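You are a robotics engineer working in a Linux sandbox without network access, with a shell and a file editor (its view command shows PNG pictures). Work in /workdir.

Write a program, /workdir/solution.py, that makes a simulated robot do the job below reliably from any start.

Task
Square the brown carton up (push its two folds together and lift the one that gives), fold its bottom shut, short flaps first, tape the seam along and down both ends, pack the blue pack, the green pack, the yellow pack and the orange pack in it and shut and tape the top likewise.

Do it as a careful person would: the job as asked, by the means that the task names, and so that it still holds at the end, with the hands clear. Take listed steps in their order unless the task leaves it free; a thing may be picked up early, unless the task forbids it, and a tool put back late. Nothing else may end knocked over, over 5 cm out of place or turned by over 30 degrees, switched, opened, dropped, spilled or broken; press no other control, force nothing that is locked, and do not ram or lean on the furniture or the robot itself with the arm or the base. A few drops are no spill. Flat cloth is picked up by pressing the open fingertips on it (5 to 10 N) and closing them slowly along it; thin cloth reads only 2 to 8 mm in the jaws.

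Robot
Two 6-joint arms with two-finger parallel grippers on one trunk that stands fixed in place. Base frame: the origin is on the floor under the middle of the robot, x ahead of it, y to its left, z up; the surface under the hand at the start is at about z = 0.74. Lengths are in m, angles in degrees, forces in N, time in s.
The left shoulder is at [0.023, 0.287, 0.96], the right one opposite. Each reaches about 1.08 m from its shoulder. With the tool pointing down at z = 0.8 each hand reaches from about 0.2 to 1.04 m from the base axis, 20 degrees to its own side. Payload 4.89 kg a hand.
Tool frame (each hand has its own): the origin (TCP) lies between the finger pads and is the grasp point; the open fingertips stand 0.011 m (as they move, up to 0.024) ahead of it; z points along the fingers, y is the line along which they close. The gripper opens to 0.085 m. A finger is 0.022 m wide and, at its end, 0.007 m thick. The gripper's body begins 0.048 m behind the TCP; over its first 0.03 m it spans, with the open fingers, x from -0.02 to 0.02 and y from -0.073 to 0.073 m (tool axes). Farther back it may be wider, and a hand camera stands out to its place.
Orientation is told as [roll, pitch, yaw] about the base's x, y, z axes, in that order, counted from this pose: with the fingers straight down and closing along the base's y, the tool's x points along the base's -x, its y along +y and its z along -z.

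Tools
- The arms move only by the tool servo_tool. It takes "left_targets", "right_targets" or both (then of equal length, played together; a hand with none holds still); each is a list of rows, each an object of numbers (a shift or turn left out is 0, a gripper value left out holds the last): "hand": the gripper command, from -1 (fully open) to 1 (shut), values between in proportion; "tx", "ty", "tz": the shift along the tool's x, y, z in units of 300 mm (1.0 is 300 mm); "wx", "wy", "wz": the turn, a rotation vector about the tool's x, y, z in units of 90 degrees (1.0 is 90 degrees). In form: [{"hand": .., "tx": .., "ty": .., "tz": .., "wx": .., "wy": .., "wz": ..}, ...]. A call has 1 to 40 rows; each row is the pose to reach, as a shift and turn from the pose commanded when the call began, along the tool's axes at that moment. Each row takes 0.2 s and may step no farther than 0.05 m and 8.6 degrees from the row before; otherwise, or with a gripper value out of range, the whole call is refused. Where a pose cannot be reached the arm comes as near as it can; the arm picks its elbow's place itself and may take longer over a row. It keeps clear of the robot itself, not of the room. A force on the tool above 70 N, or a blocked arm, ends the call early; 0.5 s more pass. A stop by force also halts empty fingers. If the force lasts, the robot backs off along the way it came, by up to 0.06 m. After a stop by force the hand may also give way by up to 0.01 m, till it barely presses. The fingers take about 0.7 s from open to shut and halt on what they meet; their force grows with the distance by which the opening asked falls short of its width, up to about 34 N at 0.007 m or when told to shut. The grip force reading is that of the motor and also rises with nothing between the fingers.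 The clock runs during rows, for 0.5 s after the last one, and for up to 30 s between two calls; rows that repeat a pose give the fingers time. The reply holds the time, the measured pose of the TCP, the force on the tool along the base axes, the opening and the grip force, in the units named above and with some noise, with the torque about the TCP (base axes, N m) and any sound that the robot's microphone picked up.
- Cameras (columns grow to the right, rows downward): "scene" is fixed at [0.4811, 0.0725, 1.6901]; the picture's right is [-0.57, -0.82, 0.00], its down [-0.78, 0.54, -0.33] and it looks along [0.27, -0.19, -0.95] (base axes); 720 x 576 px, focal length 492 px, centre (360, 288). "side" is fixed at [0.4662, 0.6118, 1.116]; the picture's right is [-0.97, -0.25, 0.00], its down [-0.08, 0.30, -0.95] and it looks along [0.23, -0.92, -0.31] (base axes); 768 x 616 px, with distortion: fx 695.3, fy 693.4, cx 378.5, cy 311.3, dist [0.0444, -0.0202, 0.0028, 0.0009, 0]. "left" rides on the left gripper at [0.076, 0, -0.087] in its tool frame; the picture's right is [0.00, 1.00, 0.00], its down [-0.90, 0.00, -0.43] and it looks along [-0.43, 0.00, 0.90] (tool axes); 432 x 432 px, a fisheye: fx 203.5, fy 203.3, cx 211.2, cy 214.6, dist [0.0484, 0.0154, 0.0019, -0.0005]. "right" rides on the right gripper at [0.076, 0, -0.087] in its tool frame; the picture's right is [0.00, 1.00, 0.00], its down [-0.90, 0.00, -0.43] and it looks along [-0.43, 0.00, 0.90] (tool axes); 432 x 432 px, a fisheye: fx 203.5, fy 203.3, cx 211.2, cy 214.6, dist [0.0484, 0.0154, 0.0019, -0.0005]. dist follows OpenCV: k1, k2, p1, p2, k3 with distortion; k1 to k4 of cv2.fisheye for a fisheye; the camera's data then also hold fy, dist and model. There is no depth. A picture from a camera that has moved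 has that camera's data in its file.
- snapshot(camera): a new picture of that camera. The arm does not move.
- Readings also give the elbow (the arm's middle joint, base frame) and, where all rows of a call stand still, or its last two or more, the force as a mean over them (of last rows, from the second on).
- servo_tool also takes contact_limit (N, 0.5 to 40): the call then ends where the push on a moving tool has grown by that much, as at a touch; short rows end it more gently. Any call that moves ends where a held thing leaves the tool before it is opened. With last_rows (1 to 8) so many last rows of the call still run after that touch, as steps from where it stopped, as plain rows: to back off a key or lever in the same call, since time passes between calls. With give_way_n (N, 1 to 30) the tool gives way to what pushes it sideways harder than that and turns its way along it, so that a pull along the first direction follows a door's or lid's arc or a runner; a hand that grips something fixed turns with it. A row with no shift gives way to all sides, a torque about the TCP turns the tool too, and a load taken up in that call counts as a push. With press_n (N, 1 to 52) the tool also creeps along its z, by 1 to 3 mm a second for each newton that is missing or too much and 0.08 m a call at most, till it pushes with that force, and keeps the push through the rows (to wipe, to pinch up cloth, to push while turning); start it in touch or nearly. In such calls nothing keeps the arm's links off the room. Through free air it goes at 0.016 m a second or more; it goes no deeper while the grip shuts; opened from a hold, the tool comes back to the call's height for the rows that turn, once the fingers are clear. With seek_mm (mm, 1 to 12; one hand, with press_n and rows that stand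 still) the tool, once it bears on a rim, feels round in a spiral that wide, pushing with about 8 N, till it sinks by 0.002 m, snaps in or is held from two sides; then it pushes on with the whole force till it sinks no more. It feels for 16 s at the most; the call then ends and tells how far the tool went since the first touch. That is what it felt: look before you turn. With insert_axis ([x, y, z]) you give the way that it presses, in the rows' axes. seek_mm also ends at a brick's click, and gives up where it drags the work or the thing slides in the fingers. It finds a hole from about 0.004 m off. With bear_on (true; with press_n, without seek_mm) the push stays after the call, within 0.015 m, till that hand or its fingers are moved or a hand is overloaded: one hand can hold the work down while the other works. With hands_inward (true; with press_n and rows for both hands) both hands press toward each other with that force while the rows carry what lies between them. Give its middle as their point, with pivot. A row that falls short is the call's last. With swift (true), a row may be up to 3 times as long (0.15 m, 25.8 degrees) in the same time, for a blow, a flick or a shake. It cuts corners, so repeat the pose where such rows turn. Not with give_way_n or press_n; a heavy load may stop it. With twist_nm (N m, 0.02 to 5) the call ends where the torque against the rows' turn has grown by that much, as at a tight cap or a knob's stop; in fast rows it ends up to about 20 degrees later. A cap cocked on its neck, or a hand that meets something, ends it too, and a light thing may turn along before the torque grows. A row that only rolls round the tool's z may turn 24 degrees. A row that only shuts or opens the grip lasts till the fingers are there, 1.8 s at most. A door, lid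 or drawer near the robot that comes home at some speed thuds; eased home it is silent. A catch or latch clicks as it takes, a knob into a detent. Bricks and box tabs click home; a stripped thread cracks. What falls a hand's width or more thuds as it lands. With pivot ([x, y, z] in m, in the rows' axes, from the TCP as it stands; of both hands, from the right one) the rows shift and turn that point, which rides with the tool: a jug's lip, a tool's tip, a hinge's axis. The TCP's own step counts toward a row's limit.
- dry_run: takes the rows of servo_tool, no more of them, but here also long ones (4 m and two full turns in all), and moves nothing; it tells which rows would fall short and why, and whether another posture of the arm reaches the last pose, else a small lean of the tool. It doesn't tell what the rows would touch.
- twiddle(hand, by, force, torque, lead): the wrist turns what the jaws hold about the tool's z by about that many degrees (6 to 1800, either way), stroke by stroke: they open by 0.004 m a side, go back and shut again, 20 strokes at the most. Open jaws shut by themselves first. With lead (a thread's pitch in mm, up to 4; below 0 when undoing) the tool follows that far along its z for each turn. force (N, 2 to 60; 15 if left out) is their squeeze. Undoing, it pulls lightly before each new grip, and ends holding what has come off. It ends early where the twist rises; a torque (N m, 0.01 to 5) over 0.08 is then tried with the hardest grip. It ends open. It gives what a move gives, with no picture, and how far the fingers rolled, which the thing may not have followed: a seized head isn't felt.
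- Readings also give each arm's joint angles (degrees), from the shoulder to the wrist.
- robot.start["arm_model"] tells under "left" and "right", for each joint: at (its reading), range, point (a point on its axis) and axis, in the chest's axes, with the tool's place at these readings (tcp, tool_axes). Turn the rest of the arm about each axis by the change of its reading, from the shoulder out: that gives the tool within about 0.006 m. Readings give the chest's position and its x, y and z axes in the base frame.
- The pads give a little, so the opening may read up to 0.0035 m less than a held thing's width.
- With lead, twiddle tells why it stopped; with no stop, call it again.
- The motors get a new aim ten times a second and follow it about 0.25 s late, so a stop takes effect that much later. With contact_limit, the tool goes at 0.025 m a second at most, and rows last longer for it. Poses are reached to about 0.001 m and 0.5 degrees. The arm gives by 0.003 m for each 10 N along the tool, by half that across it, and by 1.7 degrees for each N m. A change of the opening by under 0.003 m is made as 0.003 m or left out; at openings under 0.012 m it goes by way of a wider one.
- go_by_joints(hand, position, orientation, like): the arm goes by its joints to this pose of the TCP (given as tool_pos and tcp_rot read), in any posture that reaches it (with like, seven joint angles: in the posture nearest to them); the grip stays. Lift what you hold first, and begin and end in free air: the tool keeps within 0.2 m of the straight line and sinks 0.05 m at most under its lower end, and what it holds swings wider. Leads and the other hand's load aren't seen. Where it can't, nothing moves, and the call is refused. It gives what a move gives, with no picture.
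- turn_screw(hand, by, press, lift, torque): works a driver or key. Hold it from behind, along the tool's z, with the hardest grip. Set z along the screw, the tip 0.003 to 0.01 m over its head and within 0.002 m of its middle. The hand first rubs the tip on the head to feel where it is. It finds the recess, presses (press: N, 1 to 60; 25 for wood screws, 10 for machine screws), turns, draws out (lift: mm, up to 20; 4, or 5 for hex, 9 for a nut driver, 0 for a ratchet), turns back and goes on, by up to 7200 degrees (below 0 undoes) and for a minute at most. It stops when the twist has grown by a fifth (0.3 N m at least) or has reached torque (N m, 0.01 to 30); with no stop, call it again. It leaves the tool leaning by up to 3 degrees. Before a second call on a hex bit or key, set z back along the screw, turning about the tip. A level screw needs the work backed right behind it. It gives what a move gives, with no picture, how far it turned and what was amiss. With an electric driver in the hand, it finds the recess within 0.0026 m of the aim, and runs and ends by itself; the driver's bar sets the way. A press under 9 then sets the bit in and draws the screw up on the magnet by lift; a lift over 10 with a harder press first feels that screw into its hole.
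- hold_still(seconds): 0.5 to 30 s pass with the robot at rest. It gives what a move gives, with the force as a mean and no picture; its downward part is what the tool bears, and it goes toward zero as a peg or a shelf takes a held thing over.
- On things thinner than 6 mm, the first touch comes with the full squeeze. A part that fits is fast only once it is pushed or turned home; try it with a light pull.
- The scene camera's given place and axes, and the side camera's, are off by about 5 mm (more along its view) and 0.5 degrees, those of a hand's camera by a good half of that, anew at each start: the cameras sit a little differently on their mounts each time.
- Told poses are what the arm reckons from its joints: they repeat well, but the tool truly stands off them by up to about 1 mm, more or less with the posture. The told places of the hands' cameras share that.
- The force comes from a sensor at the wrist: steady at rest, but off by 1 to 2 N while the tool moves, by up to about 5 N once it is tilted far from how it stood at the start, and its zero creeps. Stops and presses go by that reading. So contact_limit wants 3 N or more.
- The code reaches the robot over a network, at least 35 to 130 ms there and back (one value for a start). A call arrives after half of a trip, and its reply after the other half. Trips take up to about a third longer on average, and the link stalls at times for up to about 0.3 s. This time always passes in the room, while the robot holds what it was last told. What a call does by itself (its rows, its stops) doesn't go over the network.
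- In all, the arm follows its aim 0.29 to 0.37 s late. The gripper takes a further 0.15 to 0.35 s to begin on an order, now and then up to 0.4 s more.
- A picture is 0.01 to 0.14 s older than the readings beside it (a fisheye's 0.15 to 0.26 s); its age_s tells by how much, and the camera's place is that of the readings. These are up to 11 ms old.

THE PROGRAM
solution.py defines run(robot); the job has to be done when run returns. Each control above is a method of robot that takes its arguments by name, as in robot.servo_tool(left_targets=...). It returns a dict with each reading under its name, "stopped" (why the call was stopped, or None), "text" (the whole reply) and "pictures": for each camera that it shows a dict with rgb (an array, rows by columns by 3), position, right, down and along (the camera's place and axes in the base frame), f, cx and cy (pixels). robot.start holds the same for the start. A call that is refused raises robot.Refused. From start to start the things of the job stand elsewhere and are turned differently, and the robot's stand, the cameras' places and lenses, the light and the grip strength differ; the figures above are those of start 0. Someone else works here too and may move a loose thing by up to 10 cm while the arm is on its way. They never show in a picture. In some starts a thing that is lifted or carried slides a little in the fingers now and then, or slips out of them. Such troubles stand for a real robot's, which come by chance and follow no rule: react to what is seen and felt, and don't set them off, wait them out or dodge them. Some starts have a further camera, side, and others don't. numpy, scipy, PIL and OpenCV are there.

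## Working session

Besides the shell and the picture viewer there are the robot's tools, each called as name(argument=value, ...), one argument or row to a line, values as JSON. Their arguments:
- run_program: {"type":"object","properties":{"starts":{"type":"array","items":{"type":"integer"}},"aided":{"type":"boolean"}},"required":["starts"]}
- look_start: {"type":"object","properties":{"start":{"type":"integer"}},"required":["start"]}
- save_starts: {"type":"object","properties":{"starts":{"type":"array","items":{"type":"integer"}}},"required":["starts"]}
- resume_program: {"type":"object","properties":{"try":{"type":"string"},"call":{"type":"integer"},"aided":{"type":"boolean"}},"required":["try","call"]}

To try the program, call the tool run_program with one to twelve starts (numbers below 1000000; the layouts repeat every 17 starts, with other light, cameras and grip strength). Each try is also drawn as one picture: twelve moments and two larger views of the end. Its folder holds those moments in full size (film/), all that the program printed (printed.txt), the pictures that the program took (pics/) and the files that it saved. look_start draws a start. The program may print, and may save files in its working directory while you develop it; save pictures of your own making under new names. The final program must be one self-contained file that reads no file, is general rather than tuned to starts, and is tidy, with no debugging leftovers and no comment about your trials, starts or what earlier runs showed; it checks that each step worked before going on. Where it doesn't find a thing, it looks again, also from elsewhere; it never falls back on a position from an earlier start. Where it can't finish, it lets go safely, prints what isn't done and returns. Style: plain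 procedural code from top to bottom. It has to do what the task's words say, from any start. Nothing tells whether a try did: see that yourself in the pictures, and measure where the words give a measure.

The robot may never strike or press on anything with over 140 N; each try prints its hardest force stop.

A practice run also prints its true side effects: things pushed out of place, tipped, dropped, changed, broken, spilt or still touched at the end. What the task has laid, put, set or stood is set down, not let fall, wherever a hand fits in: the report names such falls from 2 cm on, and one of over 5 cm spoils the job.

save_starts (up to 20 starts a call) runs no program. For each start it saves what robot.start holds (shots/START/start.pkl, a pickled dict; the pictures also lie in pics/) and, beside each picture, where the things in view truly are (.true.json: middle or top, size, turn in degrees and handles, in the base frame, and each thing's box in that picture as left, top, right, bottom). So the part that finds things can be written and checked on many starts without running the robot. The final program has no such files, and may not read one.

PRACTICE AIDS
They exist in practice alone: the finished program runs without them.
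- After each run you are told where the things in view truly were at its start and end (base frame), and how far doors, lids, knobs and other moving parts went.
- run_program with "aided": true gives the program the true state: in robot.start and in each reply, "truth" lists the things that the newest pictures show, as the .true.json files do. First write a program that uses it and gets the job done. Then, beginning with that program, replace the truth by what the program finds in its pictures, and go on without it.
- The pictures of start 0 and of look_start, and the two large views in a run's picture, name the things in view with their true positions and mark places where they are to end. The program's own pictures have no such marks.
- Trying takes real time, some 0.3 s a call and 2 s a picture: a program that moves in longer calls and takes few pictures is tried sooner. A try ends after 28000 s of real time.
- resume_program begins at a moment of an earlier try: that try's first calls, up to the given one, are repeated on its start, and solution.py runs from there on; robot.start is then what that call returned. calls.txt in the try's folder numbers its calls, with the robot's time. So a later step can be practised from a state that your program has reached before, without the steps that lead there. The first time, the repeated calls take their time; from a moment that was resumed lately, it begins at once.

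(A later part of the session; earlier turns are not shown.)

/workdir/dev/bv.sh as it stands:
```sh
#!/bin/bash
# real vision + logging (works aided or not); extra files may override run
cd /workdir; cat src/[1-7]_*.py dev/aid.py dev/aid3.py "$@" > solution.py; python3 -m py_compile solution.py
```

View /workdir/runs/081_start147/film.png

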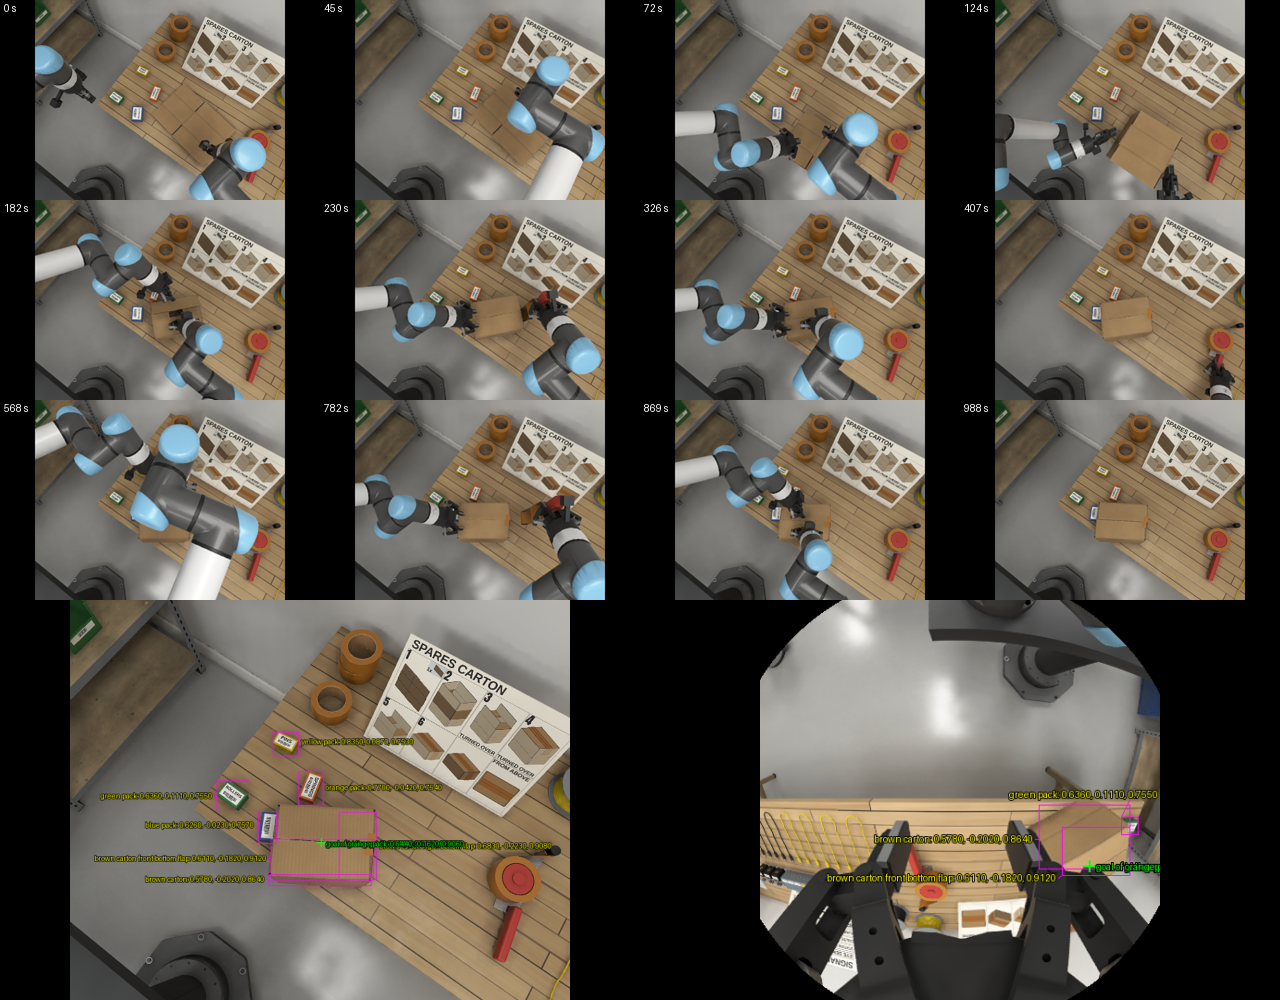

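```bash
cd /workdir; sed -n 112,175p runs/081_start147/calls.txt | cut -c1-160; bash dev/bv.sh; cat dev/top.py dev/wall.py dev/mv.py
```

```text
112 232.9 s servo_tool
113 233.0 s snapshot
114 238.7 s servo_tool
115 239.6 s servo_tool
116 240.5 s servo_tool
117 241.4 s servo_tool
118 242.3 s servo_tool
119 243.5 s servo_tool
120 245.5 s servo_tool
121 247.2 s servo_tool
122 251.5 s servo_tool
123 254.6 s servo_tool
124 260.3 s servo_tool
125 260.4 s snapshot
126 263.3 s servo_tool
127 265.9 s servo_tool
128 267.6 s servo_tool
129 270.1 s servo_tool
130 271.6 s servo_tool
131 272.7 s servo_tool
132 275.4 s servo_tool
133 280.0 s servo_tool
134 280.1 s snapshot
135 282.3 s servo_tool
136 287.1 s servo_tool
137 288.2 s servo_tool
138 293.4 s servo_tool
139 294.5 s servo_tool
140 295.4 s servo_tool
141 296.3 s servo_tool
142 297.2 s servo_tool
143 299.8 s servo_tool
144 301.9 s servo_tool
145 307.5 s servo_tool
146 308.4 s servo_tool
147 309.3 s servo_tool
148 310.2 s servo_tool
149 311.9 s servo_tool
150 313.6 s servo_tool
151 316.0 s servo_tool
152 318.5 s servo_tool
153 319.4 s servo_tool
154 320.3 s servo_tool
155 321.2 s servo_tool
156 322.2 s servo_tool
157 323.9 s servo_tool
158 324.8 s servo_tool
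159 325.7 s servo_tool
160 327.8 s servo_tool
161 327.9 s snapshot
162 332.2 s servo_tool
163 332.3 s snapshot
164 334.4 s servo_tool
165 334.5 s snapshot
166 337.8 s servo_tool
167 337.9 s snapshot
168 339.9 s servo_tool
169 340.0 s snapshot
170 342.1 s servo_tool
171 342.2 s snapshot
172 344.2 s servo_tool
173 347.2 s servo_tool
174 349.1 s servo_tool
175 352.2 s servo_tool
import glob,re,sys,numpy as np
al=np.array([.707,-.707,0])
for d in sorted(sum((glob.glob('/workdir/runs/%s*'%a) for a in sys.argv[1:]),[])):
    M=[]
    for l in open(d+'/moves.txt'):
        m=re.match(r'(\d+) t(\d+) (.*?) \| l (\[.*?\]) F(\[.*?\]) g(\S+) r (\[.*?\]) F(\[.*?\]) g(\S+)(.*)',l)
        if m: M.append((m[3],np.array(eval(m[4])),np.array(eval(m[5])),np.array(eval(m[7])),np.array(eval(m[8])),m[10]))
    starts=[i for i,m in enumerate(M) if m[0].startswith('travel') and 'lay_strip' in m[0]]
    for i in starts:
        F0,P0=M[i+2][4],M[i+2][3]; o=[]; j=i+3; top=False
        while j<len(M) and 'lay_strip' in M[j][0] or 'hold_beside' in M[j][0]:
            s=M[j]; j+=1
            if 'hold_beside' in s[0]: continue
            snd='r'*s[5].count('rip')+'S'*s[5].count('snap')
            if 'stroke' in s[0] and (s[3]-P0)@al<-.08: top=True
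            if not top: o.append('%.0f/%.1f%s'%(-(s[3]-P0)@al*1000,(s[4]-F0)@al,snd))
            elif 'stroke' in s[0]: o.append('|%.1f%s'%((s[4]-F0)[2],snd))
            elif s[0].startswith('roll'): break
        print(d[-9:],' '.join(o))
import glob,re,sys,numpy as np
al=np.array([.707,-.707,0])
for d in sorted(sum((glob.glob('/workdir/runs/%s*'%a) for a in sys.argv[1:]),[])):
    M=[]
    for l in open(d+'/moves.txt'):
        m=re.match(r'(\d+) t(\d+) (.*?) \| l (\[.*?\]) F(\[.*?\]) g(\S+) r (\[.*?\]) F(\[.*?\]) g(\S+)(.*)',l)
        if m: M.append((m[3],np.array(eval(m[4])),np.array(eval(m[5])),np.array(eval(m[7])),np.array(eval(m[8])),m[10]))
    idx=[i for i,m in enumerate(M) if 'lay_strip' in m[0]]
    groups=np.split(idx,np.where(np.diff(idx)>3)[0]+1)
    for g in groups:
        S=[M[i] for i in range(g[0],g[-1]+1)]
        ln=[int(re.search(r'lay_strip:(\d+)',s[0])[1]) if 'lay_strip' in s[0] else 0 for s in S]; base=ln[0]
        k=[i for i,n in enumerate(ln) if n-base>=18]
        if not k: continue
        i0=k[0]; F0,P0=S[i0][4],S[i0][3]
        print(d[-9:],' '.join('%.0f/%.1f%s'%((s[3]-P0)@al*1000,-(s[4]-F0)@al,'r'*s[5].count('rip')+'S'*s[5].count('snap')) if 'bear' in s[0] or j==0 else '|%.1f%s'%(-(s[4]-F0)@al,'r'*s[5].count('rip')+'S'*s[5].count('snap')) for j,s in enumerate(S[i0+1:-2])),' L',S[i0][2].round(0),S[-3][2].round(0))
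import sys,re
# mv.py run from to [skip-regex]
import glob
d=sorted(glob.glob('/workdir/runs/%s*'%sys.argv[1]))[0]; a,b=int(sys.argv[2]),int(sys.argv[3]); skip=sys.argv[4] if len(sys.argv)>4 else r'grip:|rise:|travel:'
n=0; prev={}
for l in open(d+'/moves.txt'):
    m=re.match(r'(\d+) t(\d+) (.*?) \| l (\[.*?\]) F(\[.*?\]) g(\S+) r (\[.*?\]) F(\[.*?\]) g(\S+)(.*)',l)
    if m:
        n=int(m[1]); o=[]
        for h,(p,F,g) in(('l',m.group(4,5,6)),('r',m.group(7,8,9))):
            p=eval(p);F=eval(F)
            if h not in prev or max(abs(x-y) for x,y in zip(p,prev[h][0]))>.0006 or max(abs(x-y) for x,y in zip(F,prev[h][1]))>1.2: o.append('%s %d,%d,%d F%.0f,%.0f,%.0f'%(h,*[round(x*1000) for x in p],*F))
            prev[h]=p,F
        if a<=n<=b and (not re.search(skip,m[3]) or m[10].strip()): print(n,(re.sub(r':\d+','',m[3]).split()+['-'])[0],*o,m[10].strip().replace('heard: ','').replace('stopped in ','')[:70])
    elif a<=n<=b: print(re.sub(r'(?<![0-9])0\.','.',l.rstrip()[:200]))
```

run_program(
  starts=[147],
  aided=true,
)

```text
start 147: the program ran to its end; ended at 989 s after 518 calls; force stops 0; side effects: none; picture: runs/082_start147/film.png
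truly, at the start (base frame, m): brown carton middle [0.769, -0.21, 0.742], turned -101.0 degrees; blue pack middle [0.629, -0.029, 0.757], turned -148.0 degrees; brown carton inside top [0.728, -0.202, 0.818], turned -101.0 degrees; green pack middle [0.636, 0.111, 0.755], turned -91.0 degrees; yellow pack middle [0.835, 0.087, 0.753], turned -82.0 degrees; orange pack middle [0.77, -0.042, 0.754], turned -166.0 degrees; brown carton back bottom flap middle [0.656, -0.341, 0.751], turned to 0.0 degrees (shut 90.0, open 0.0); brown carton right bottom flap middle [0.654, -0.372, 0.744], turned to -0.0 degrees (shut 90.0, open 0.0); brown carton back wall middle [0.741, -0.357, 0.751], turned to 178.0 degrees (shut 90.0, open 0.0); brown carton back top flap middle [0.826, -0.374, 0.751], turned to 0.0 degrees (shut 90.0, open 0.0); brown carton front bottom flap middle [0.684, -0.194, 0.742], turned to 0.0 degrees (shut 90.0, open 0.0); brown carton left bottom flap middle [0.694, -0.165, 0.748], turned to 0.0 degrees (shut 90.0, open 0.0); red tape gun middle [0.812, -0.602, 0.769], turned 8.0 degrees; brown carton left wall middle [0.775, -0.181, 0.748], turned to 2.0 degrees (shut 90.0, open 0.0); brown carton front top flap middle [0.854, -0.226, 0.742], turned to 0.0 degrees (shut 90.0, open 0.0); brown carton left top flap middle [0.856, -0.196, 0.748], turned to 0.0 degrees (shut 90.0, open 0.0)
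truly, at the end (base frame, m): brown carton middle [0.57, -0.182, 0.864], turned -63.0 degrees; blue pack middle [0.621, -0.008, 0.757], turned -154.0 degrees; brown carton inside top [0.638, -0.147, 0.906], turned -63.0 degrees; green pack middle [0.636, 0.111, 0.755], turned -91.0 degrees; yellow pack middle [0.835, 0.087, 0.753], turned -82.0 degrees; orange pack middle [0.77, -0.042, 0.754], turned -166.0 degrees; brown carton front bottom flap middle [0.604, -0.165, 0.912], turned to 90.0 degrees (shut 90.0, open 0.0); brown carton right bottom flap middle [0.671, -0.209, 0.908], turned to 89.7 degrees (shut 90.0, open 0.0)
truly, parts that move: brown carton back bottom flap turns from 90 (shut) to 0 (open) degrees: 0 at the start, 0 to 90.5 on the way, 89.9 at the end; brown carton right bottom flap turns from 90 (shut) to 0 (open) degrees: -0 at the start, -0 to 93.7 on the way, 89.7 at the end; brown carton back wall turns from 90 (shut) to 0 (open) degrees: 178 at the start, 45 to 178 on the way, 91.7 at the end; brown carton back top flap turns from 90 (shut) to 0 (open) degrees: 0 at the start, -0.3 to 3.4 on the way, 1.7 at the end; brown carton front bottom flap turns from 90 (shut) to 0 (open) degrees: 0 at the start, -1.5 to 90.3 on the way, 90 at the end; brown carton left bottom flap turns from 90 (shut) to 0 (open) degrees: 0 at the start, 0 to 93 on the way, 89.7 at the end; brown carton left wall turns from 90 (shut) to 0 (open) degrees: 2 at the start, 2 to 135.1 on the way, 88.3 at the end; brown carton front top flap turns from 90 (shut) to 0 (open) degrees: 0 at the start, -1.7 to 11.2 on the way, -0.8 at the end
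Trying to shut and tape its bottom: the tape does not follow the roller.
Trying to shut and tape its bottom: the tape does not follow the roller.
Trying to shut and tape its bottom: the tape does not follow the roller.
Trying to shut and tape its bottom: the tape does not follow the roller.
Trying to shut and tape its bottom: the tape does not follow the roller.
Trying to shut and tape its bottom: the tape does not follow the roller.
Not done: shut and tape its bottom; lay it on its side; stand it upright; set it ready for packing; pack the blue pack; pack the green pack; pack the yellow pack; pack the orange pack; shut and tape its top.
```

```bash
cd /workdir; grep -n "shut and tape its bottom" runs/082_start147/moves.txt | head; python3 dev/mv.py 082 70 215 | cut -c1-210
```

```text
71:== 59 shut and tape its bottom
134:Trying to shut and tape its bottom: the tape does not follow the roller.
205:Trying to shut and tape its bottom: the tape does not follow the roller.
283:Trying to shut and tape its bottom: the tape does not follow the roller.
359:Trying to shut and tape its bottom: the tape does not follow the roller.
435:Trying to shut and tape its bottom: the tape does not follow the roller.
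510:Trying to shut and tape its bottom: the tape does not follow the roller.
533:Not done: shut and tape its bottom; lay it on its side; stand it upright; set it ready for packing; pack the blue pack; pack the green pack; pack the yellow pack; pack the orange pack; shut and tape its top.
70 bear l 716,-168,938 F0,1,6 
71 bear l 716,-168,938 F-1,1,11 
72 bear 
73 bear l 716,-168,938 F-3,3,13 
74 fold_flaps r 665,-236,1015 F1,-0,-1 
76 fold_long_flap l 716,-168,938 F-1,1,13 r 614,-290,990 F1,0,0 
77 fold_long_flap l 715,-169,938 F-1,0,13 r 676,-228,944 F3,1,7 
78 bear r 676,-228,941 F2,2,6 
79 bear r 676,-228,939 F2,3,8 
80 bear r 676,-228,938 F1,3,12 
81 fold_flaps l 736,-147,975 F-1,-0,-1 
83 fold_flaps l 653,-111,988 F0,-0,0 
84 fold_flaps l 628,-136,939 F1,-2,4 
85 bear l 628,-136,936 F1,-1,5 
86 bear l 628,-136,936 F2,-0,7 
87 bear l 628,-136,936 F0,-1,8 
88 bear l 628,-136,936 F0,-1,10 
90 bear l 629,-136,936 F1,1,15 
91 bear l 629,-136,936 F0,1,18 
   >> 93 carton bottom up .66 [ .6853 -.2035] -45.2 | moved -11.8 .2 h-.4 | err -9.9 -1.2 h-.5  {'leftB': 90.0, 'frontB': 90.3, 'backB': 90.3, 'rightB': 90.0, 'frontT': 8.4}
   >> 93 tape .0
   >> 95 gun (array([ .8072, -.6009]), 9)
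98 come_down r 745,-627,833 F-0,0,-0 
99 close_on_handle r 745,-626,773 F-0,0,-1 
   >> 101 handle [-8.   2.5  2.4  .8] (array([ 6.3,  .6, -.5]), 0) roller [ 495. -105.  -95.]
102 lift_gun r 745,-627,802 F0,1,-5 
   >> 104 handle [-7.4  1.9  8.4  3.8] (array([ 6.5,  1.5, -4.4]), 3) roller [ 495. -102.   90.]
   >> 106 handle [-7.7  1.6  8.   2.5] (array([ 6.4,  1.5, -3.4]), 93) roller [165.  11.  92.]
107 roll r 808,-329,1073 F1,1,-4 
   >> 108 handle [-7.7  1.7  8.   2.3] (array([ 5.6,  2. , -4.1]), 90) roller [144.   .  -5.]
109 roll r 804,-326,1072 F1,0,-4 
   >> 110 handle [-7.7  1.7  8.   2.3] (array([ 6. ,  1.6, -3.7]), 90) roller [140.  -2.  -6.]
111 roll r 790,-312,1073 F5,-3,-4 
112 bear r 789,-312,1073 F5,-3,-5 
113 bear r 787,-310,1073 F5,-3,-4 
   >> 114 handle [-7.6  .7  7.8  2.1] (array([ 6.1,  2. , -4. ]), 90) roller [127.  -.  -6.]
115 roll r 787,-310,1081 F5,-4,-6 rip
   >> 116 handle [-7.7  .5  7.7  2.1] (array([ 6.1,  2.6, -4. ]), 89) roller [127.  -.   2.]
117 roll l 629,-136,936 F1,1,18 r 730,-252,1128 F4,-4,0 rip, rip
118 bear r 730,-252,1128 F3,-3,4 
   >> 119 handle [-7.6  .6  7.2  .8] (array([ 6.1,  3. , -3.2]), 90) roller [122.  -1.  55.]
120 roll r 708,-231,1129 F2,-2,5 
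Trying to shut and tape its bottom: the tape does not follow the roller.
121 withdraw l 619,-126,956 F0,0,-1 r 708,-230,1134 F0,0,4 row 3 (left hand): the held thing left the tool; the commanded pose is
122 withdraw l 617,-125,967 F1,0,-1 
123 withdraw l 617,-125,1050 F1,0,-1 
125 let_go r 710,-231,1249 F0,0,-5 snap
   >> 127 handle [-6.6  1.9  8.4  3.6] (array([ 7.6,  .5, -5.1]), 4) roller [ 495. -103.  118.]
128 put_gun_back r 745,-626,796 F-0,0,-5 
129 put_gun_back r 745,-625,772 F-1,1,-3 row 9 (right hand): the force on the tool changed by as much as was as
132 withdraw r 727,-627,1027 F0,1,-1 
133 withdraw r 728,-628,1050 F-0,0,-2 
   >> 136 carton bottom up .69 [ .6928 -.1958] -44.8 | moved 7.5 7.8 h.4 | err -8.7 -.2 h-.2  {'backB': 89.9, 'frontB': 89.9, 'rightB': 89.7, 'leftB': 89.7, 'right wall': 89.2, 'backT': 1.9, 'fr
   >> 136 tape .05
139 fold_long_flap l 766,-105,988 F-0,0,-1 
140 fold_long_flap l 707,-165,940 F-0,-0,0 
141 bear l 707,-165,939 F-1,0,5 
142 bear l 707,-165,939 F-1,0,9 
143 bear l 707,-165,938 F-1,-0,11 
145 fold_long_flap r 609,-284,988 F1,1,-1 
146 fold_long_flap r 672,-222,940 F1,0,2 
147 bear r 671,-222,940 F-0,1,10 
148 fold_flaps l 728,-144,977 F-0,-0,-1 
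150 fold_flaps l 649,-103,987 F0,-0,-0 
151 fold_flaps l 624,-128,938 F0,-1,2 
152 bear l 623,-127,937 F1,-0,7 
153 bear l 623,-128,937 F-1,2,9 
155 bear l 624,-127,937 F-1,-0,14 r 671,-222,1053 F1,0,-0 
156 bear l 624,-127,937 F-0,0,16 
   >> 158 carton bottom up .68 [ .691  -.1978] -44.5 | moved -1.7 -2.0 h.3 | err -10.4 -2.2 h.1  {'leftB': 89.7, 'frontB': 90.0, 'backB': 90.0, 'rightB': 89.7, 'frontT': 1.0, 'backT': 2.1, 'right
   >> 158 tape .05
   >> 168 gun (array([ .8098, -.5954]), 9) -5.2 2.6 h1.1
171 come_down r 749,-621,832 F0,-0,-1 
172 close_on_handle r 748,-621,772 F0,-0,-1 
   >> 174 handle [-9.3  2.2  4.   2.4] (array([ 4.1,  1.1, -.3]), 0) roller [ 490. -112.  -95.]
175 lift_gun r 748,-620,802 F0,0,-5 
   >> 177 handle [-8.8  1.9  8.2  3.6] (array([ 4.7,  1. , -2.6]), 3) roller [ 491. -112.   95.]
   >> 179 handle [-9.1  1.6  7.8  2.2] (array([ 4.3,  1.7, -2.8]), 93) roller [164.   8.  96.]
180 roll r 813,-322,1073 F0,1,-5 
   >> 181 handle [-9.1  1.7  7.8  2.3] (array([ 4.4,  1.8, -2.9]), 91) roller [142.   1.  -3.]
182 roll r 809,-319,1074 F0,1,-5 
   >> 183 handle [-9.1  1.7  7.8  2.3] (array([ 4.8,  1.6, -2.6]), 91) roller [137.   .  -2.]
184 roll l 624,-127,936 F-2,2,16 r 795,-305,1075 F4,-3,-4 
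   >> 185 handle [-9.   1.   7.8  2. ] (array([ 4.4,  2.2, -3.5]), 91) roller [129.   2.  -3.]
186 roll r 795,-306,1082 F4,-3,-6 rip
   >> 187 handle [-9.   .8  7.8  2.4] (array([ 4.8,  2.2, -2.5]), 91) roller [127.   .   4.]
188 roll l 624,-127,936 F-1,1,16 r 738,-250,1128 F5,-2,-3 rip, rip
189 bear r 737,-250,1127 F4,-2,2 
190 bear 
   >> 191 handle [-9.   .9  7.5  1.6] (array([ 4.3,  1.8, -2.6]), 91) roller [121.   .  54.]
192 roll r 717,-229,1126 F4,-3,2 
Trying to shut and tape its bottom: the tape does not follow the roller.
193 withdraw l 614,-118,957 F0,0,-1 r 717,-228,1121 F0,-0,-5 row 3 (left hand): the held thing left the tool; the commanded pose is
194 withdraw l 613,-117,967 F1,0,-2 
195 withdraw l 612,-116,1050 F-0,-0,-1 
197 let_go r 716,-228,1242 F1,1,-6 
   >> 199 handle [-7.2  1.9  7.5  3.1] (array([ 7.3,  .7, -1.5]), 2) roller [ 495. -116.  129.]
200 put_gun_back r 749,-628,798 F0,-0,-5 
201 put_gun_back r 749,-628,771 F0,-0,-3 row 9 (right hand): the force on the tool changed by as much as was as
204 withdraw r 730,-629,1027 F0,0,-2 
205 withdraw r 730,-629,1050 F1,0,-2 
   >> 208 carton bottom up .69 [ .6393 -.177 ] -60.4 | moved -51.8 20.7 h-16.0 | err -9.4 -2.5 h1.2  {'backB': 89.5, 'rightB': 89.7, 'frontB': 89.5, 'leftB': 89.7, 'right wall': 88.7, 'backT': 1.4,
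   >> 208 tape .0
   >> 210 carton bottom up .73 [ .6408 -.178 ] -61.2 | moved 1.5 -1.0 h-.8 | err -7.9 -3.5 h.4  {'backB': 89.5, 'frontB': 89.5, 'rightB': 89.7, 'leftB': 89.7, 'right wall': 88.7, 'backT': 1.4, 'l
   >> 210 tape .05
213 fold_long_flap l 736,-112,988 F-1,-0,-0 
214 fold_long_flap l 663,-153,941 F-1,0,-0 
215 bear l 663,-153,940 F-2,0,5 
```

```bash
cd /workdir; grep ">>" runs/082_start147/moves.txt | head -22 | cut -c1-200; for d in $(ls -d runs/0[4-8]*); do if [ -f $d/moves.txt ] && grep -q "roller \[" $d/moves.txt && grep -q "The carton is packed" $d/printed.txt; then echo $d; fi; done | tail -8
```

```text
   >> 9 carton flat 0.63 [ 0.7472 -0.2873] -100.9 | moved 37.2 -17.2 h-10.9 | err -7.4 -3.6 h0.1 slots 1.00 {}
   >> 11 gun (array([ 0.8078, -0.6009]), 9) -4.2 1.1 h1.0
   >> 13 gun (array([ 0.8067, -0.5996]), 9) -5.3 2.4 h0.6
   >> 16 blue 0.89 [ 0.6264 -0.0309  0.757 ]  -2.6 -1.9 h-0.1 ([0.629, -0.029, 0.757], 0)
   >> 16 green 0.92 [0.634  0.1086 0.755 ]  -2.0 -2.4 h0.1 ([0.636, 0.111, 0.755], 0)
   >> 16 yellow 0.83 [0.8302 0.0844 0.753 ]  -4.8 -2.6 h-0.8 ([0.835, 0.087, 0.753], 0)
   >> 16 orange 0.89 [ 0.7659 -0.0436  0.754 ]  -4.1 -1.6 h0.2 ([0.77, -0.042, 0.754], 0)
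   >> 18 blue 0.91 [ 0.6248 -0.0325  0.757 ]  -4.2 -3.5 h-0.6 ([0.629, -0.029, 0.757], 0)
   >> 18 green 0.92 [0.6321 0.1071 0.755 ]  -3.9 -3.9 h0.2 ([0.636, 0.111, 0.755], 0)
   >> 18 yellow 0.77 [0.8284 0.0826 0.753 ]  -6.6 -4.4 h1.2 ([0.835, 0.087, 0.753], 0)
   >> 18 orange 0.89 [ 0.764  -0.0451  0.754 ]  -6.0 -3.1 h0.2 ([0.77, -0.042, 0.754], 0)
   >> 21 carton flat 0.66 [ 0.7468 -0.2853] -100.9 | moved -0.5 2.0 h-0.1 | err -7.9 -1.6 h0.1 slots 1.00 {}
   >> 36 carton flat 0.73 [ 0.604 -0.327] -89.4 | moved -1.0 3.0 h0.6 | err -9.3 -3.0 h-0.4 slots 1.00 {}
   >> 50 carton tube 0.70 [ 0.6046 -0.3085] -89.6 | moved 0.8 8.5 h-0.2 | err -9.4 -2.8 h0.1  {'right wall': 78.7}
   >> 50 carton standing 0.23 [ 0.6974 -0.285 ] -84.6 | moved 93.5 32.0 h4.8 | err 83.4 20.7 h5.0  {'right wall': 78.7}
   >> 59 carton standing 0.88 [ 0.7043 -0.1973] -44.9 | moved -5.7 -2.3 h0.1 | err -4.3 -1.7 h0.1  {'right wall': 89.8}
   >> 59 carton tube 0.36 [ 0.684  -0.1435] -46.9 | moved -26.0 51.5 h-1.9 | err -24.5 52.0 h-1.9  {'right wall': 89.8}
   >> 60 carton standing 0.88 [ 0.7013 -0.1995] -44.8 | moved -3.0 -2.3 h0.1 | err -7.3 -4.0 h0.2  {'right wall': 89.8}
   >> 93 carton bottom up 0.66 [ 0.6853 -0.2035] -45.2 | moved -11.8 0.2 h-0.4 | err -9.9 -1.2 h-0.5  {'leftB': 90.0, 'frontB': 90.3, 'backB': 90.3, 'rightB': 90.0, 'frontT': 8.4}
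   >> 93 tape 0.0
   >> 95 gun (array([ 0.8072, -0.6009]), 9) 
   >> 101 handle [-8.   2.5  2.4  0.8] (array([ 6.3,  0.6, -0.5]), 0) roller [ 495. -105.  -95.]
runs/047_start32
runs/050_start108
runs/050_start115
runs/058_start109
runs/058_start112
runs/058_start115
runs/058_start24
runs/079_start8
```

```bash
cd /workdir; cat dev/show.py; ls runs/082_start147/film runs/082_start147/pics | head -80 | tr '\n' ' '
```

```text
import cv2, numpy as np, sys, glob
# usage: show.py out scale cols files...   (file[:x0,y0,x1,y1])
out,sc,cols=sys.argv[1],float(sys.argv[2]),int(sys.argv[3])
L=[]
for f in sys.argv[4:]:
    f,*c=f.split(':')
    for g in sorted(glob.glob(f)):
        im=cv2.imread(g)
        if c:
            x0,y0,x1,y1=map(int,c[0].split(',')); im=im[y0:y1,x0:x1]
        im=cv2.resize(im,None,fx=sc,fy=sc,interpolation=cv2.INTER_CUBIC if sc>1 else cv2.INTER_AREA)
        cv2.putText(im,g.split('/')[-1][:-4],(4,16),0,.55,(0,255,0),2); L.append(im)
H=max(i.shape[0] for i in L); W=max(i.shape[1] for i in L)
L=[cv2.copyMakeBorder(i,0,H-i.shape[0],0,W-i.shape[1],0) for i in L]
while len(L)%cols: L.append(np.zeros_like(L[0]))
cv2.imwrite(out,np.vstack([np.hstack(L[i:i+cols]) for i in range(0,len(L),cols)]))
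runs/082_start147/film: 00_0s.png 01_41s.png 02_68s.png 03_120s.png 04_175s.png 05_221s.png 06_313s.png 07_396s.png 08_548s.png 09_759s.png 10_847s.png 11_989s.png  runs/082_start147/pics: 000_left.json 000_left.png 000_right.json 000_right.png 000_scene.json 000_scene.png 000_side.json 000_side.png 008_right.json 008_right.png 011_right.json 011_right.png 013_right.json 013_right.png 016_right.json 016_right.png 020_left.json 020_left.png 022_left.json 022_left.png 026_right.json 026_right.png 045_right.json 045_right.png 064_right.json 064_right.png 077_right.json 077_right.png 078_right.json 078_right.png 117_right.json 117_right.png 119_right.json 119_right.png 126_right.json 126_right.png 129_right.json 129_right.png 132_right.json 132_right.png 134_right.json 134_right.png 136_right.json 136_right.png 140_right.json 140_right.png 142_right.json 142_right.png 146_right.json 146_right.png 155_right.json 155_right.png 165_right.json 165_right.png 190_right.json 190_right.png 192_right.json 192_right.png 194_right.json 194_right.png 197_right.json 197_right.png 199_right.json 199_right.png 201_right.json 
```

```bash
cd /workdir; for r in 079_start8 058_start24 058_start109 058_start115 058_start112; do echo $r; awk '/shut and tape its bottom/{f=1} f' runs/$r/moves.txt | grep -E "carton bottom up|handle" | head -12 | sed -E 's/\{.*//; s/array//; s/ +/ /g' | cut -c1-130; done; python3 dev/top.py 079_start8 058_start24 058_start109 058_start115 058_start112
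```

```text
079_start8
 >> 101 carton bottom up 0.61 [ 0.7098 -0.105 ] -46.0 | moved 2.0 1.7 h-1.2 | err 3.8 -0.9 h-0.6 
104 t227 grip:305 close_on_handle:1153 lift_gun:1207 | l [0.6392, -0.0394, 0.9358] F[0.3, 1.4, 14.6] g0.0511 r [0.8275, -0.4872, 0
105 t229 travel:328 come_down:335 close_on_handle:1154 | l [0.6392, -0.0394, 0.9358] F[0.3, 1.4, 14.7] g0.0511 r [0.7288, -0.5241,
106 t231 come_down:336 close_on_handle:1154 lift_gun:1207 | l [0.6392, -0.0394, 0.9358] F[-0.1, 1.6, 14.9] g0.0511 r [0.7296, -0.5
107 t234 close_on_handle:1155 lift_gun:1207 take_gun:1242 | l [0.6392, -0.0394, 0.9358] F[-0.1, 1.4, 14.6] g0.0511 r [0.7291, -0.5
108 t236 grip:305 close_on_handle:1157 lift_gun:1207 | l [0.6392, -0.0394, 0.9358] F[0.0, 2.0, 15.0] g0.0511 r [0.7287, -0.5243, 0
 >> 109 handle [2. 0.7 2.1 1. ] (([-0.9, 2.3, -0. ]), 0) roller [416. -95. -95.]
 >> 112 handle [1.6 0.7 2.1 1.2] (([-0.3, 2.4, -0.5]), 0) roller [417. -95. 103.]
 >> 114 handle [ 1.1 0.5 1.7 -1.3] (([-0. , 0.4, 0.4]), 90) roller [163. -0. 98.]
 >> 123 carton bottom up 0.66 [ 0.7018 -0.0953] -46.7 | moved -8.0 9.8 h-0.8 | err 4.2 2.1 h-0.9 
 >> 149 carton bottom up 0.60 [ 0.7018 -0.097 ] -46.8 | moved 0.0 -1.8 h-0.1 | err 4.0 -0.4 h-1.2 
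150 t317 travel:328 look_at:449 see_fallen_handle:684 | l [0.6347, -0.0263, 0.936] F[0.2, 1.2, 17.0] g0.0511 r [0.9018, -0.3737, 1
058_start24
 >> 105 carton bottom up 0.54 [ 0.8005 -0.1423] -44.5 | moved -7.3 -2.8 h0.3 | err -3.9 -2.6 h0.7 
108 t258 grip:305 close_on_handle:1119 lift_gun:1145 | l [0.74, -0.0717, 0.9361] F[-1.3, 1.9, 18.7] g0.0512 r [0.9343, -0.5389, 0.
109 t260 travel:328 come_down:335 close_on_handle:1120 | l [0.7401, -0.0717, 0.9361] F[-0.4, 1.4, 18.7] g0.0512 r [0.8638, -0.5586
110 t262 come_down:336 close_on_handle:1120 lift_gun:1145 | l [0.7401, -0.0717, 0.9361] F[-1.0, 1.4, 19.0] g0.0512 r [0.8643, -0.5
111 t265 close_on_handle:1121 lift_gun:1145 take_gun:1178 | l [0.7401, -0.0718, 0.9361] F[-1.3, 2.1, 19.1] g0.0512 r [0.8639, -0.5
112 t267 grip:305 close_on_handle:1123 lift_gun:1145 | l [0.7401, -0.0718, 0.9361] F[-1.0, 1.6, 18.9] g0.0512 r [0.8648, -0.5583, 
 >> 113 handle [ 1.7 -1.2 0.9 1.1] (([2.3, 1.1, 0.1]), 0) roller [ 498. -114. -95.]
 >> 116 handle [ 1.6 -1.5 3.3 4.3] (([ 2.4, 1.1, -1.5]), 1) roller [ 497. -114. 97.]
 >> 118 handle [ 1.4 -1.8 2.7 0.7] (([3.5, 2.2, 0.1]), 92) roller [166. 4. 96.]
 >> 120 handle [ 1.4 -1.8 2.7 1.1] (([ 3.5, 1.1, -0.2]), 90) roller [143. 0. 3.]
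 >> 122 handle [ 1.4 -1.8 2.7 0.7] (([ 4. , 1.5, -0.3]), 90) roller [139. 0. 3.]
 >> 126 handle [ 1.5 -2.3 2.5 0.1] (([3.5, 1.8, 0.1]), 90) roller [123. -1. 2.]
058_start109
 >> 100 carton bottom up 0.52 [ 0.8156 -0.1498] -43.9 | moved 1.0 1.0 h0.4 | err 1.9 -0.7 h0.8 
103 t232 grip:305 close_on_handle:1119 lift_gun:1145 | l [0.7451, -0.0829, 0.9359] F[0.6, 0.1, 15.1] g0.0507 r [0.9342, -0.5409, 0
104 t235 travel:328 come_down:335 close_on_handle:1120 | l [0.7451, -0.0829, 0.9358] F[0.7, 0.3, 15.4] g0.0507 r [0.8658, -0.5604,
105 t237 come_down:336 close_on_handle:1120 lift_gun:1145 | l [0.745, -0.0829, 0.9358] F[0.4, 0.3, 15.4] g0.0507 r [0.866, -0.5603
106 t240 close_on_handle:1121 lift_gun:1145 take_gun:1178 | l [0.745, -0.0829, 0.9359] F[0.4, 0.1, 15.6] g0.0507 r [0.8667, -0.561
107 t242 grip:305 close_on_handle:1123 lift_gun:1145 | l [0.745, -0.083, 0.9359] F[0.7, 0.0, 15.4] g0.0507 r [0.8669, -0.5605, 0.7
 >> 108 handle [ 2.2 -2.5 0.4 1.1] (([1.1, 1.9, 0.3]), 0) roller [ 482. -123. -95.]
 >> 111 handle [ 2. -2.4 0.3 1. ] (([1.5, 2.1, 0.7]), 0) roller [ 481. -123. 103.]
 >> 113 handle [ 1.7 -2.6 0.2 -0.1] (([2.5, 1.5, 0.8]), 90) roller [165. 0. 98.]
 >> 115 handle [ 1.7 -2.6 0.2 -0.2] (([2.3, 0.9, 0.6]), 90) roller [143. -0. 5.]
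 >> 117 handle [ 1.7 -2.6 0.2 -0.1] (([2.1, 1.1, 0.4]), 90) roller [139. 1. 5.]
 >> 123 handle [ 1.7 -3.2 0.2 -0.1] (([2.1, 1.9, 0.6]), 90) roller [119. 0. 4.]
058_start115
 >> 104 carton bottom up 0.64 [ 0.7062 -0.1025] -45.9 | moved 1.0 1.0 h-0.6 | err 3.0 -0.0 h-0.6 
107 t237 grip:305 close_on_handle:1119 lift_gun:1145 | l [0.6365, -0.0349, 0.9361] F[-1.1, 0.6, 16.7] g0.0511 r [0.8083, -0.4907, 
108 t239 travel:328 come_down:335 close_on_handle:1120 | l [0.6366, -0.0348, 0.9361] F[-0.5, 1.0, 16.6] g0.0511 r [0.7006, -0.5161
109 t241 come_down:336 close_on_handle:1120 lift_gun:1145 | l [0.6365, -0.0348, 0.9361] F[-1.2, 0.8, 16.9] g0.0511 r [0.7006, -0.5
110 t244 close_on_handle:1121 lift_gun:1145 take_gun:1178 | l [0.6365, -0.0349, 0.9361] F[-1.1, 0.9, 16.9] g0.0511 r [0.7004, -0.5
111 t247 grip:305 close_on_handle:1123 lift_gun:1145 | l [0.6365, -0.0349, 0.9361] F[-0.9, 0.4, 16.9] g0.0511 r [0.7007, -0.5166, 
 >> 112 handle [ 0.9 -0.2 1. -0.6] (([-0.1, 2. , 0.3]), 0) roller [ 433. -136. -95.]
 >> 115 handle [ 0.8 -0.1 1.1 0.3] (([0.2, 1.3, 0.5]), 0) roller [ 435. -138. 106.]
 >> 117 handle [ 0.7 -0.3 1. 0.2] (([-0.5, 0.9, 0.6]), 90) roller [165. -0. 100.]
 >> 119 handle [ 0.7 -0.3 0.9 -0.5] (([0. , 1.2, 0.3]), 90) roller [142. 0. 6.]
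 >> 121 handle [ 0.7 -0.3 1. -0.3] (([ 0.1, 1.2, -0.1]), 90) roller [138. 2. 6.]
 >> 125 handle [ 0.7 -0.4 1.1 -0.1] (([-0.3, 1. , 0.7]), 90) roller [119. -1. 6.]
058_start112
 >> 128 carton bottom up 0.58 [ 0.8003 -0.2998] -45.4 | moved -9.0 5.8 h-1.5 | err -6.6 6.3 h0.8 
131 t268 grip:305 close_on_handle:1119 lift_gun:1145 | l [0.7388, -0.2383, 0.9371] F[0.3, 2.0, 15.7] g0.0505 r [0.9423, -0.6399, 0
132 t271 travel:328 come_down:335 close_on_handle:1120 | l [0.7389, -0.2383, 0.9372] F[0.8, 2.2, 15.5] g0.0505 r [0.8676, -0.6499,
133 t273 come_down:336 close_on_handle:1120 lift_gun:1145 | l [0.7389, -0.2383, 0.9371] F[0.1, 2.0, 16.2] g0.0505 r [0.8677, -0.65
134 t276 close_on_handle:1121 lift_gun:1145 take_gun:1178 | l [0.7389, -0.2383, 0.9371] F[0.6, 2.0, 16.4] g0.0505 r [0.8681, -0.65
135 t278 grip:305 close_on_handle:1123 lift_gun:1145 | l [0.7389, -0.2383, 0.9372] F[0.3, 1.5, 15.7] g0.0505 r [0.8679, -0.651, 0.
 >> 136 handle [-7.8 3.6 5.8 0.4] (([ 2. , 0.5, -0.5]), 0) roller [480. -91. -95.]
 >> 139 handle [-7.9 3.5 5.9 1.1] (([ 1.6, 0.6, -0.5]), 0) roller [478. -91. 102.]
 >> 141 handle [-7.9 3.4 5.9 0.8] (([ 2.3, 1. , -0.3]), 91) roller [163. 1. 97.]
 >> 143 handle [-7.9 3.4 5.9 0.8] (([ 2.7, 1.1, -0. ]), 90) roller [143. -0. -0.]
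 >> 145 handle [-7.9 3.4 5.8 0.7] (([ 2. , 1.5, -0.5]), 90) roller [139. 1. -1.]
 >> 147 handle [-7.8 2. 6. 0.6] (([ 2.2, 1.4, -0.4]), 90) roller [131. -1. -1.]
_start109 21/1.6 24/3.0 27/4.9r 29/5.4 31/6.4 31/5.9r |3.0rr |7.9r |8.0r |7.7rr |12.1r |7.5rr |8.3rr |7.4r
_start109 21/0.7 24/2.1 28/4.5r 30/6.2 30/4.7r |4.9rr |7.7r |7.7r |8.3r |9.3rr |8.2rr |6.8rr |7.2r
_start112 18/7.0 18/6.2r |6.9rrr |10.0r |7.4r |6.0r |6.3rr |5.8rr |5.9r |5.7rr
_start112 20/4.3r 22/6.0 22/5.3 |5.2rrr |9.5r |8.3r |7.4r |9.8rr |6.2r |5.4r |6.0rr
_start115 21/2.1 24/4.7r 26/5.9 27/5.5r |4.2rr |7.5r |8.2r |5.5r |10.1rr |6.4rr |6.0r |6.0rr
_start115 21/1.8 24/4.2 27/6.2r 27/5.7r |-0.3r |6.2r |8.2r |7.5r |12.2rr |6.8rr |6.0rr |4.8r
8_start24 20/2.1 23/3.9r 26/6.4 27/5.9 |6.5rrr |8.7r |8.3r |6.2r |8.8r |7.7rr |7.1r |5.8rr
8_start24 21/2.5 24/4.5r 26/5.1 28/5.7 30/7.1 30/6.2r |8.3rr |9.2r |7.1r |5.9rr |8.8r |6.9rr |6.2rr |6.2r
79_start8 -1/0.2
79_start8 21/1.6 24/3.5r 26/5.2 28/6.1 28/5.0r |4.8rr |6.9r |7.7r |7.0rr |9.5r |6.8rr |6.4rr |6.4r
79_start8 20/4.0r 23/5.4 24/5.9 24/6.2r |1.4r |7.7r |7.6r |6.8r |9.1rr |7.3rr |6.9r |5.2rr
```

```bash
cd /workdir; cd runs/082_start147/pics; python3 /workdir/dev/show.py /tmp/a.png 1 3 117_right.png 142_right.png 146_right.png 165_right.png 190_right.png ../film/05_221s.png:250,150,682,576
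```

```text
(no output)
```

View /tmp/a.png

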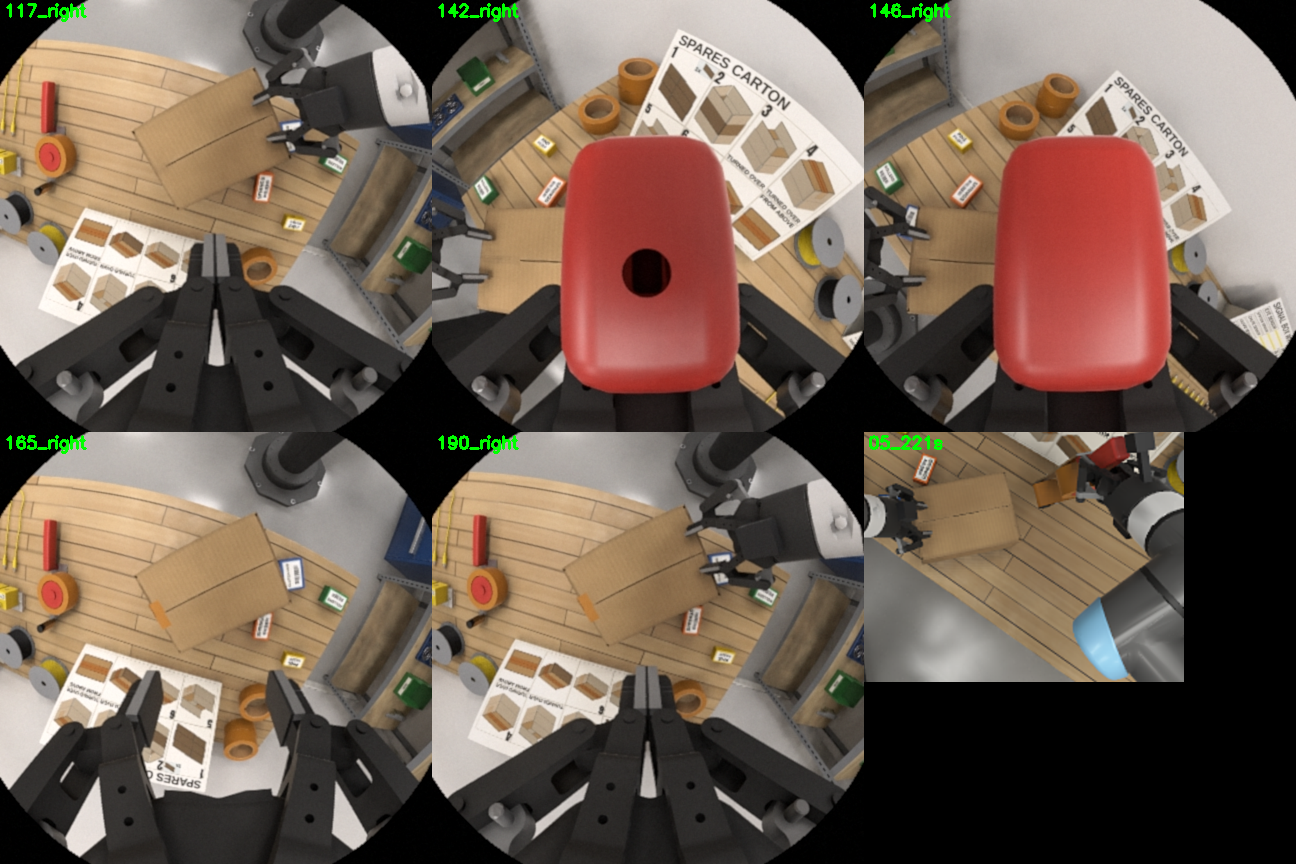

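```bash
cd /workdir; ls shots | wc -l; ls shots | tr '\n' ' '; cat runs/082_start147/pics/008_right.json | head -60 | tr -d ' \n'; python3 dev/show.py /tmp/a.png 3 2 runs/082_start147/pics/008_right.png:110,200,320,340 runs/081_start143/pics/008_right.png:110,200,320,340 runs/081_start144/pics/020_left.png:110,200,320,340 runs/082_start147/pics/117_right.png:110,200,320,340
```

```text
17
0 1 10 11 12 13 14 15 16 2 3 4 5 6 7 8 9 {"position":[0.6987,-0.3358,1.1572],"right":[-0.1329,0.9911,-0.0],"down":[0.897,0.1203,0.4253],"along":[0.4215,0.0565,-0.9051],"f":203.5,"cx":211.2,"cy":214.6,"fy":203.3,"dist":[0.0484,0.0154,0.0019,-0.0005],"model":"fisheye","age_s":0.202}
```

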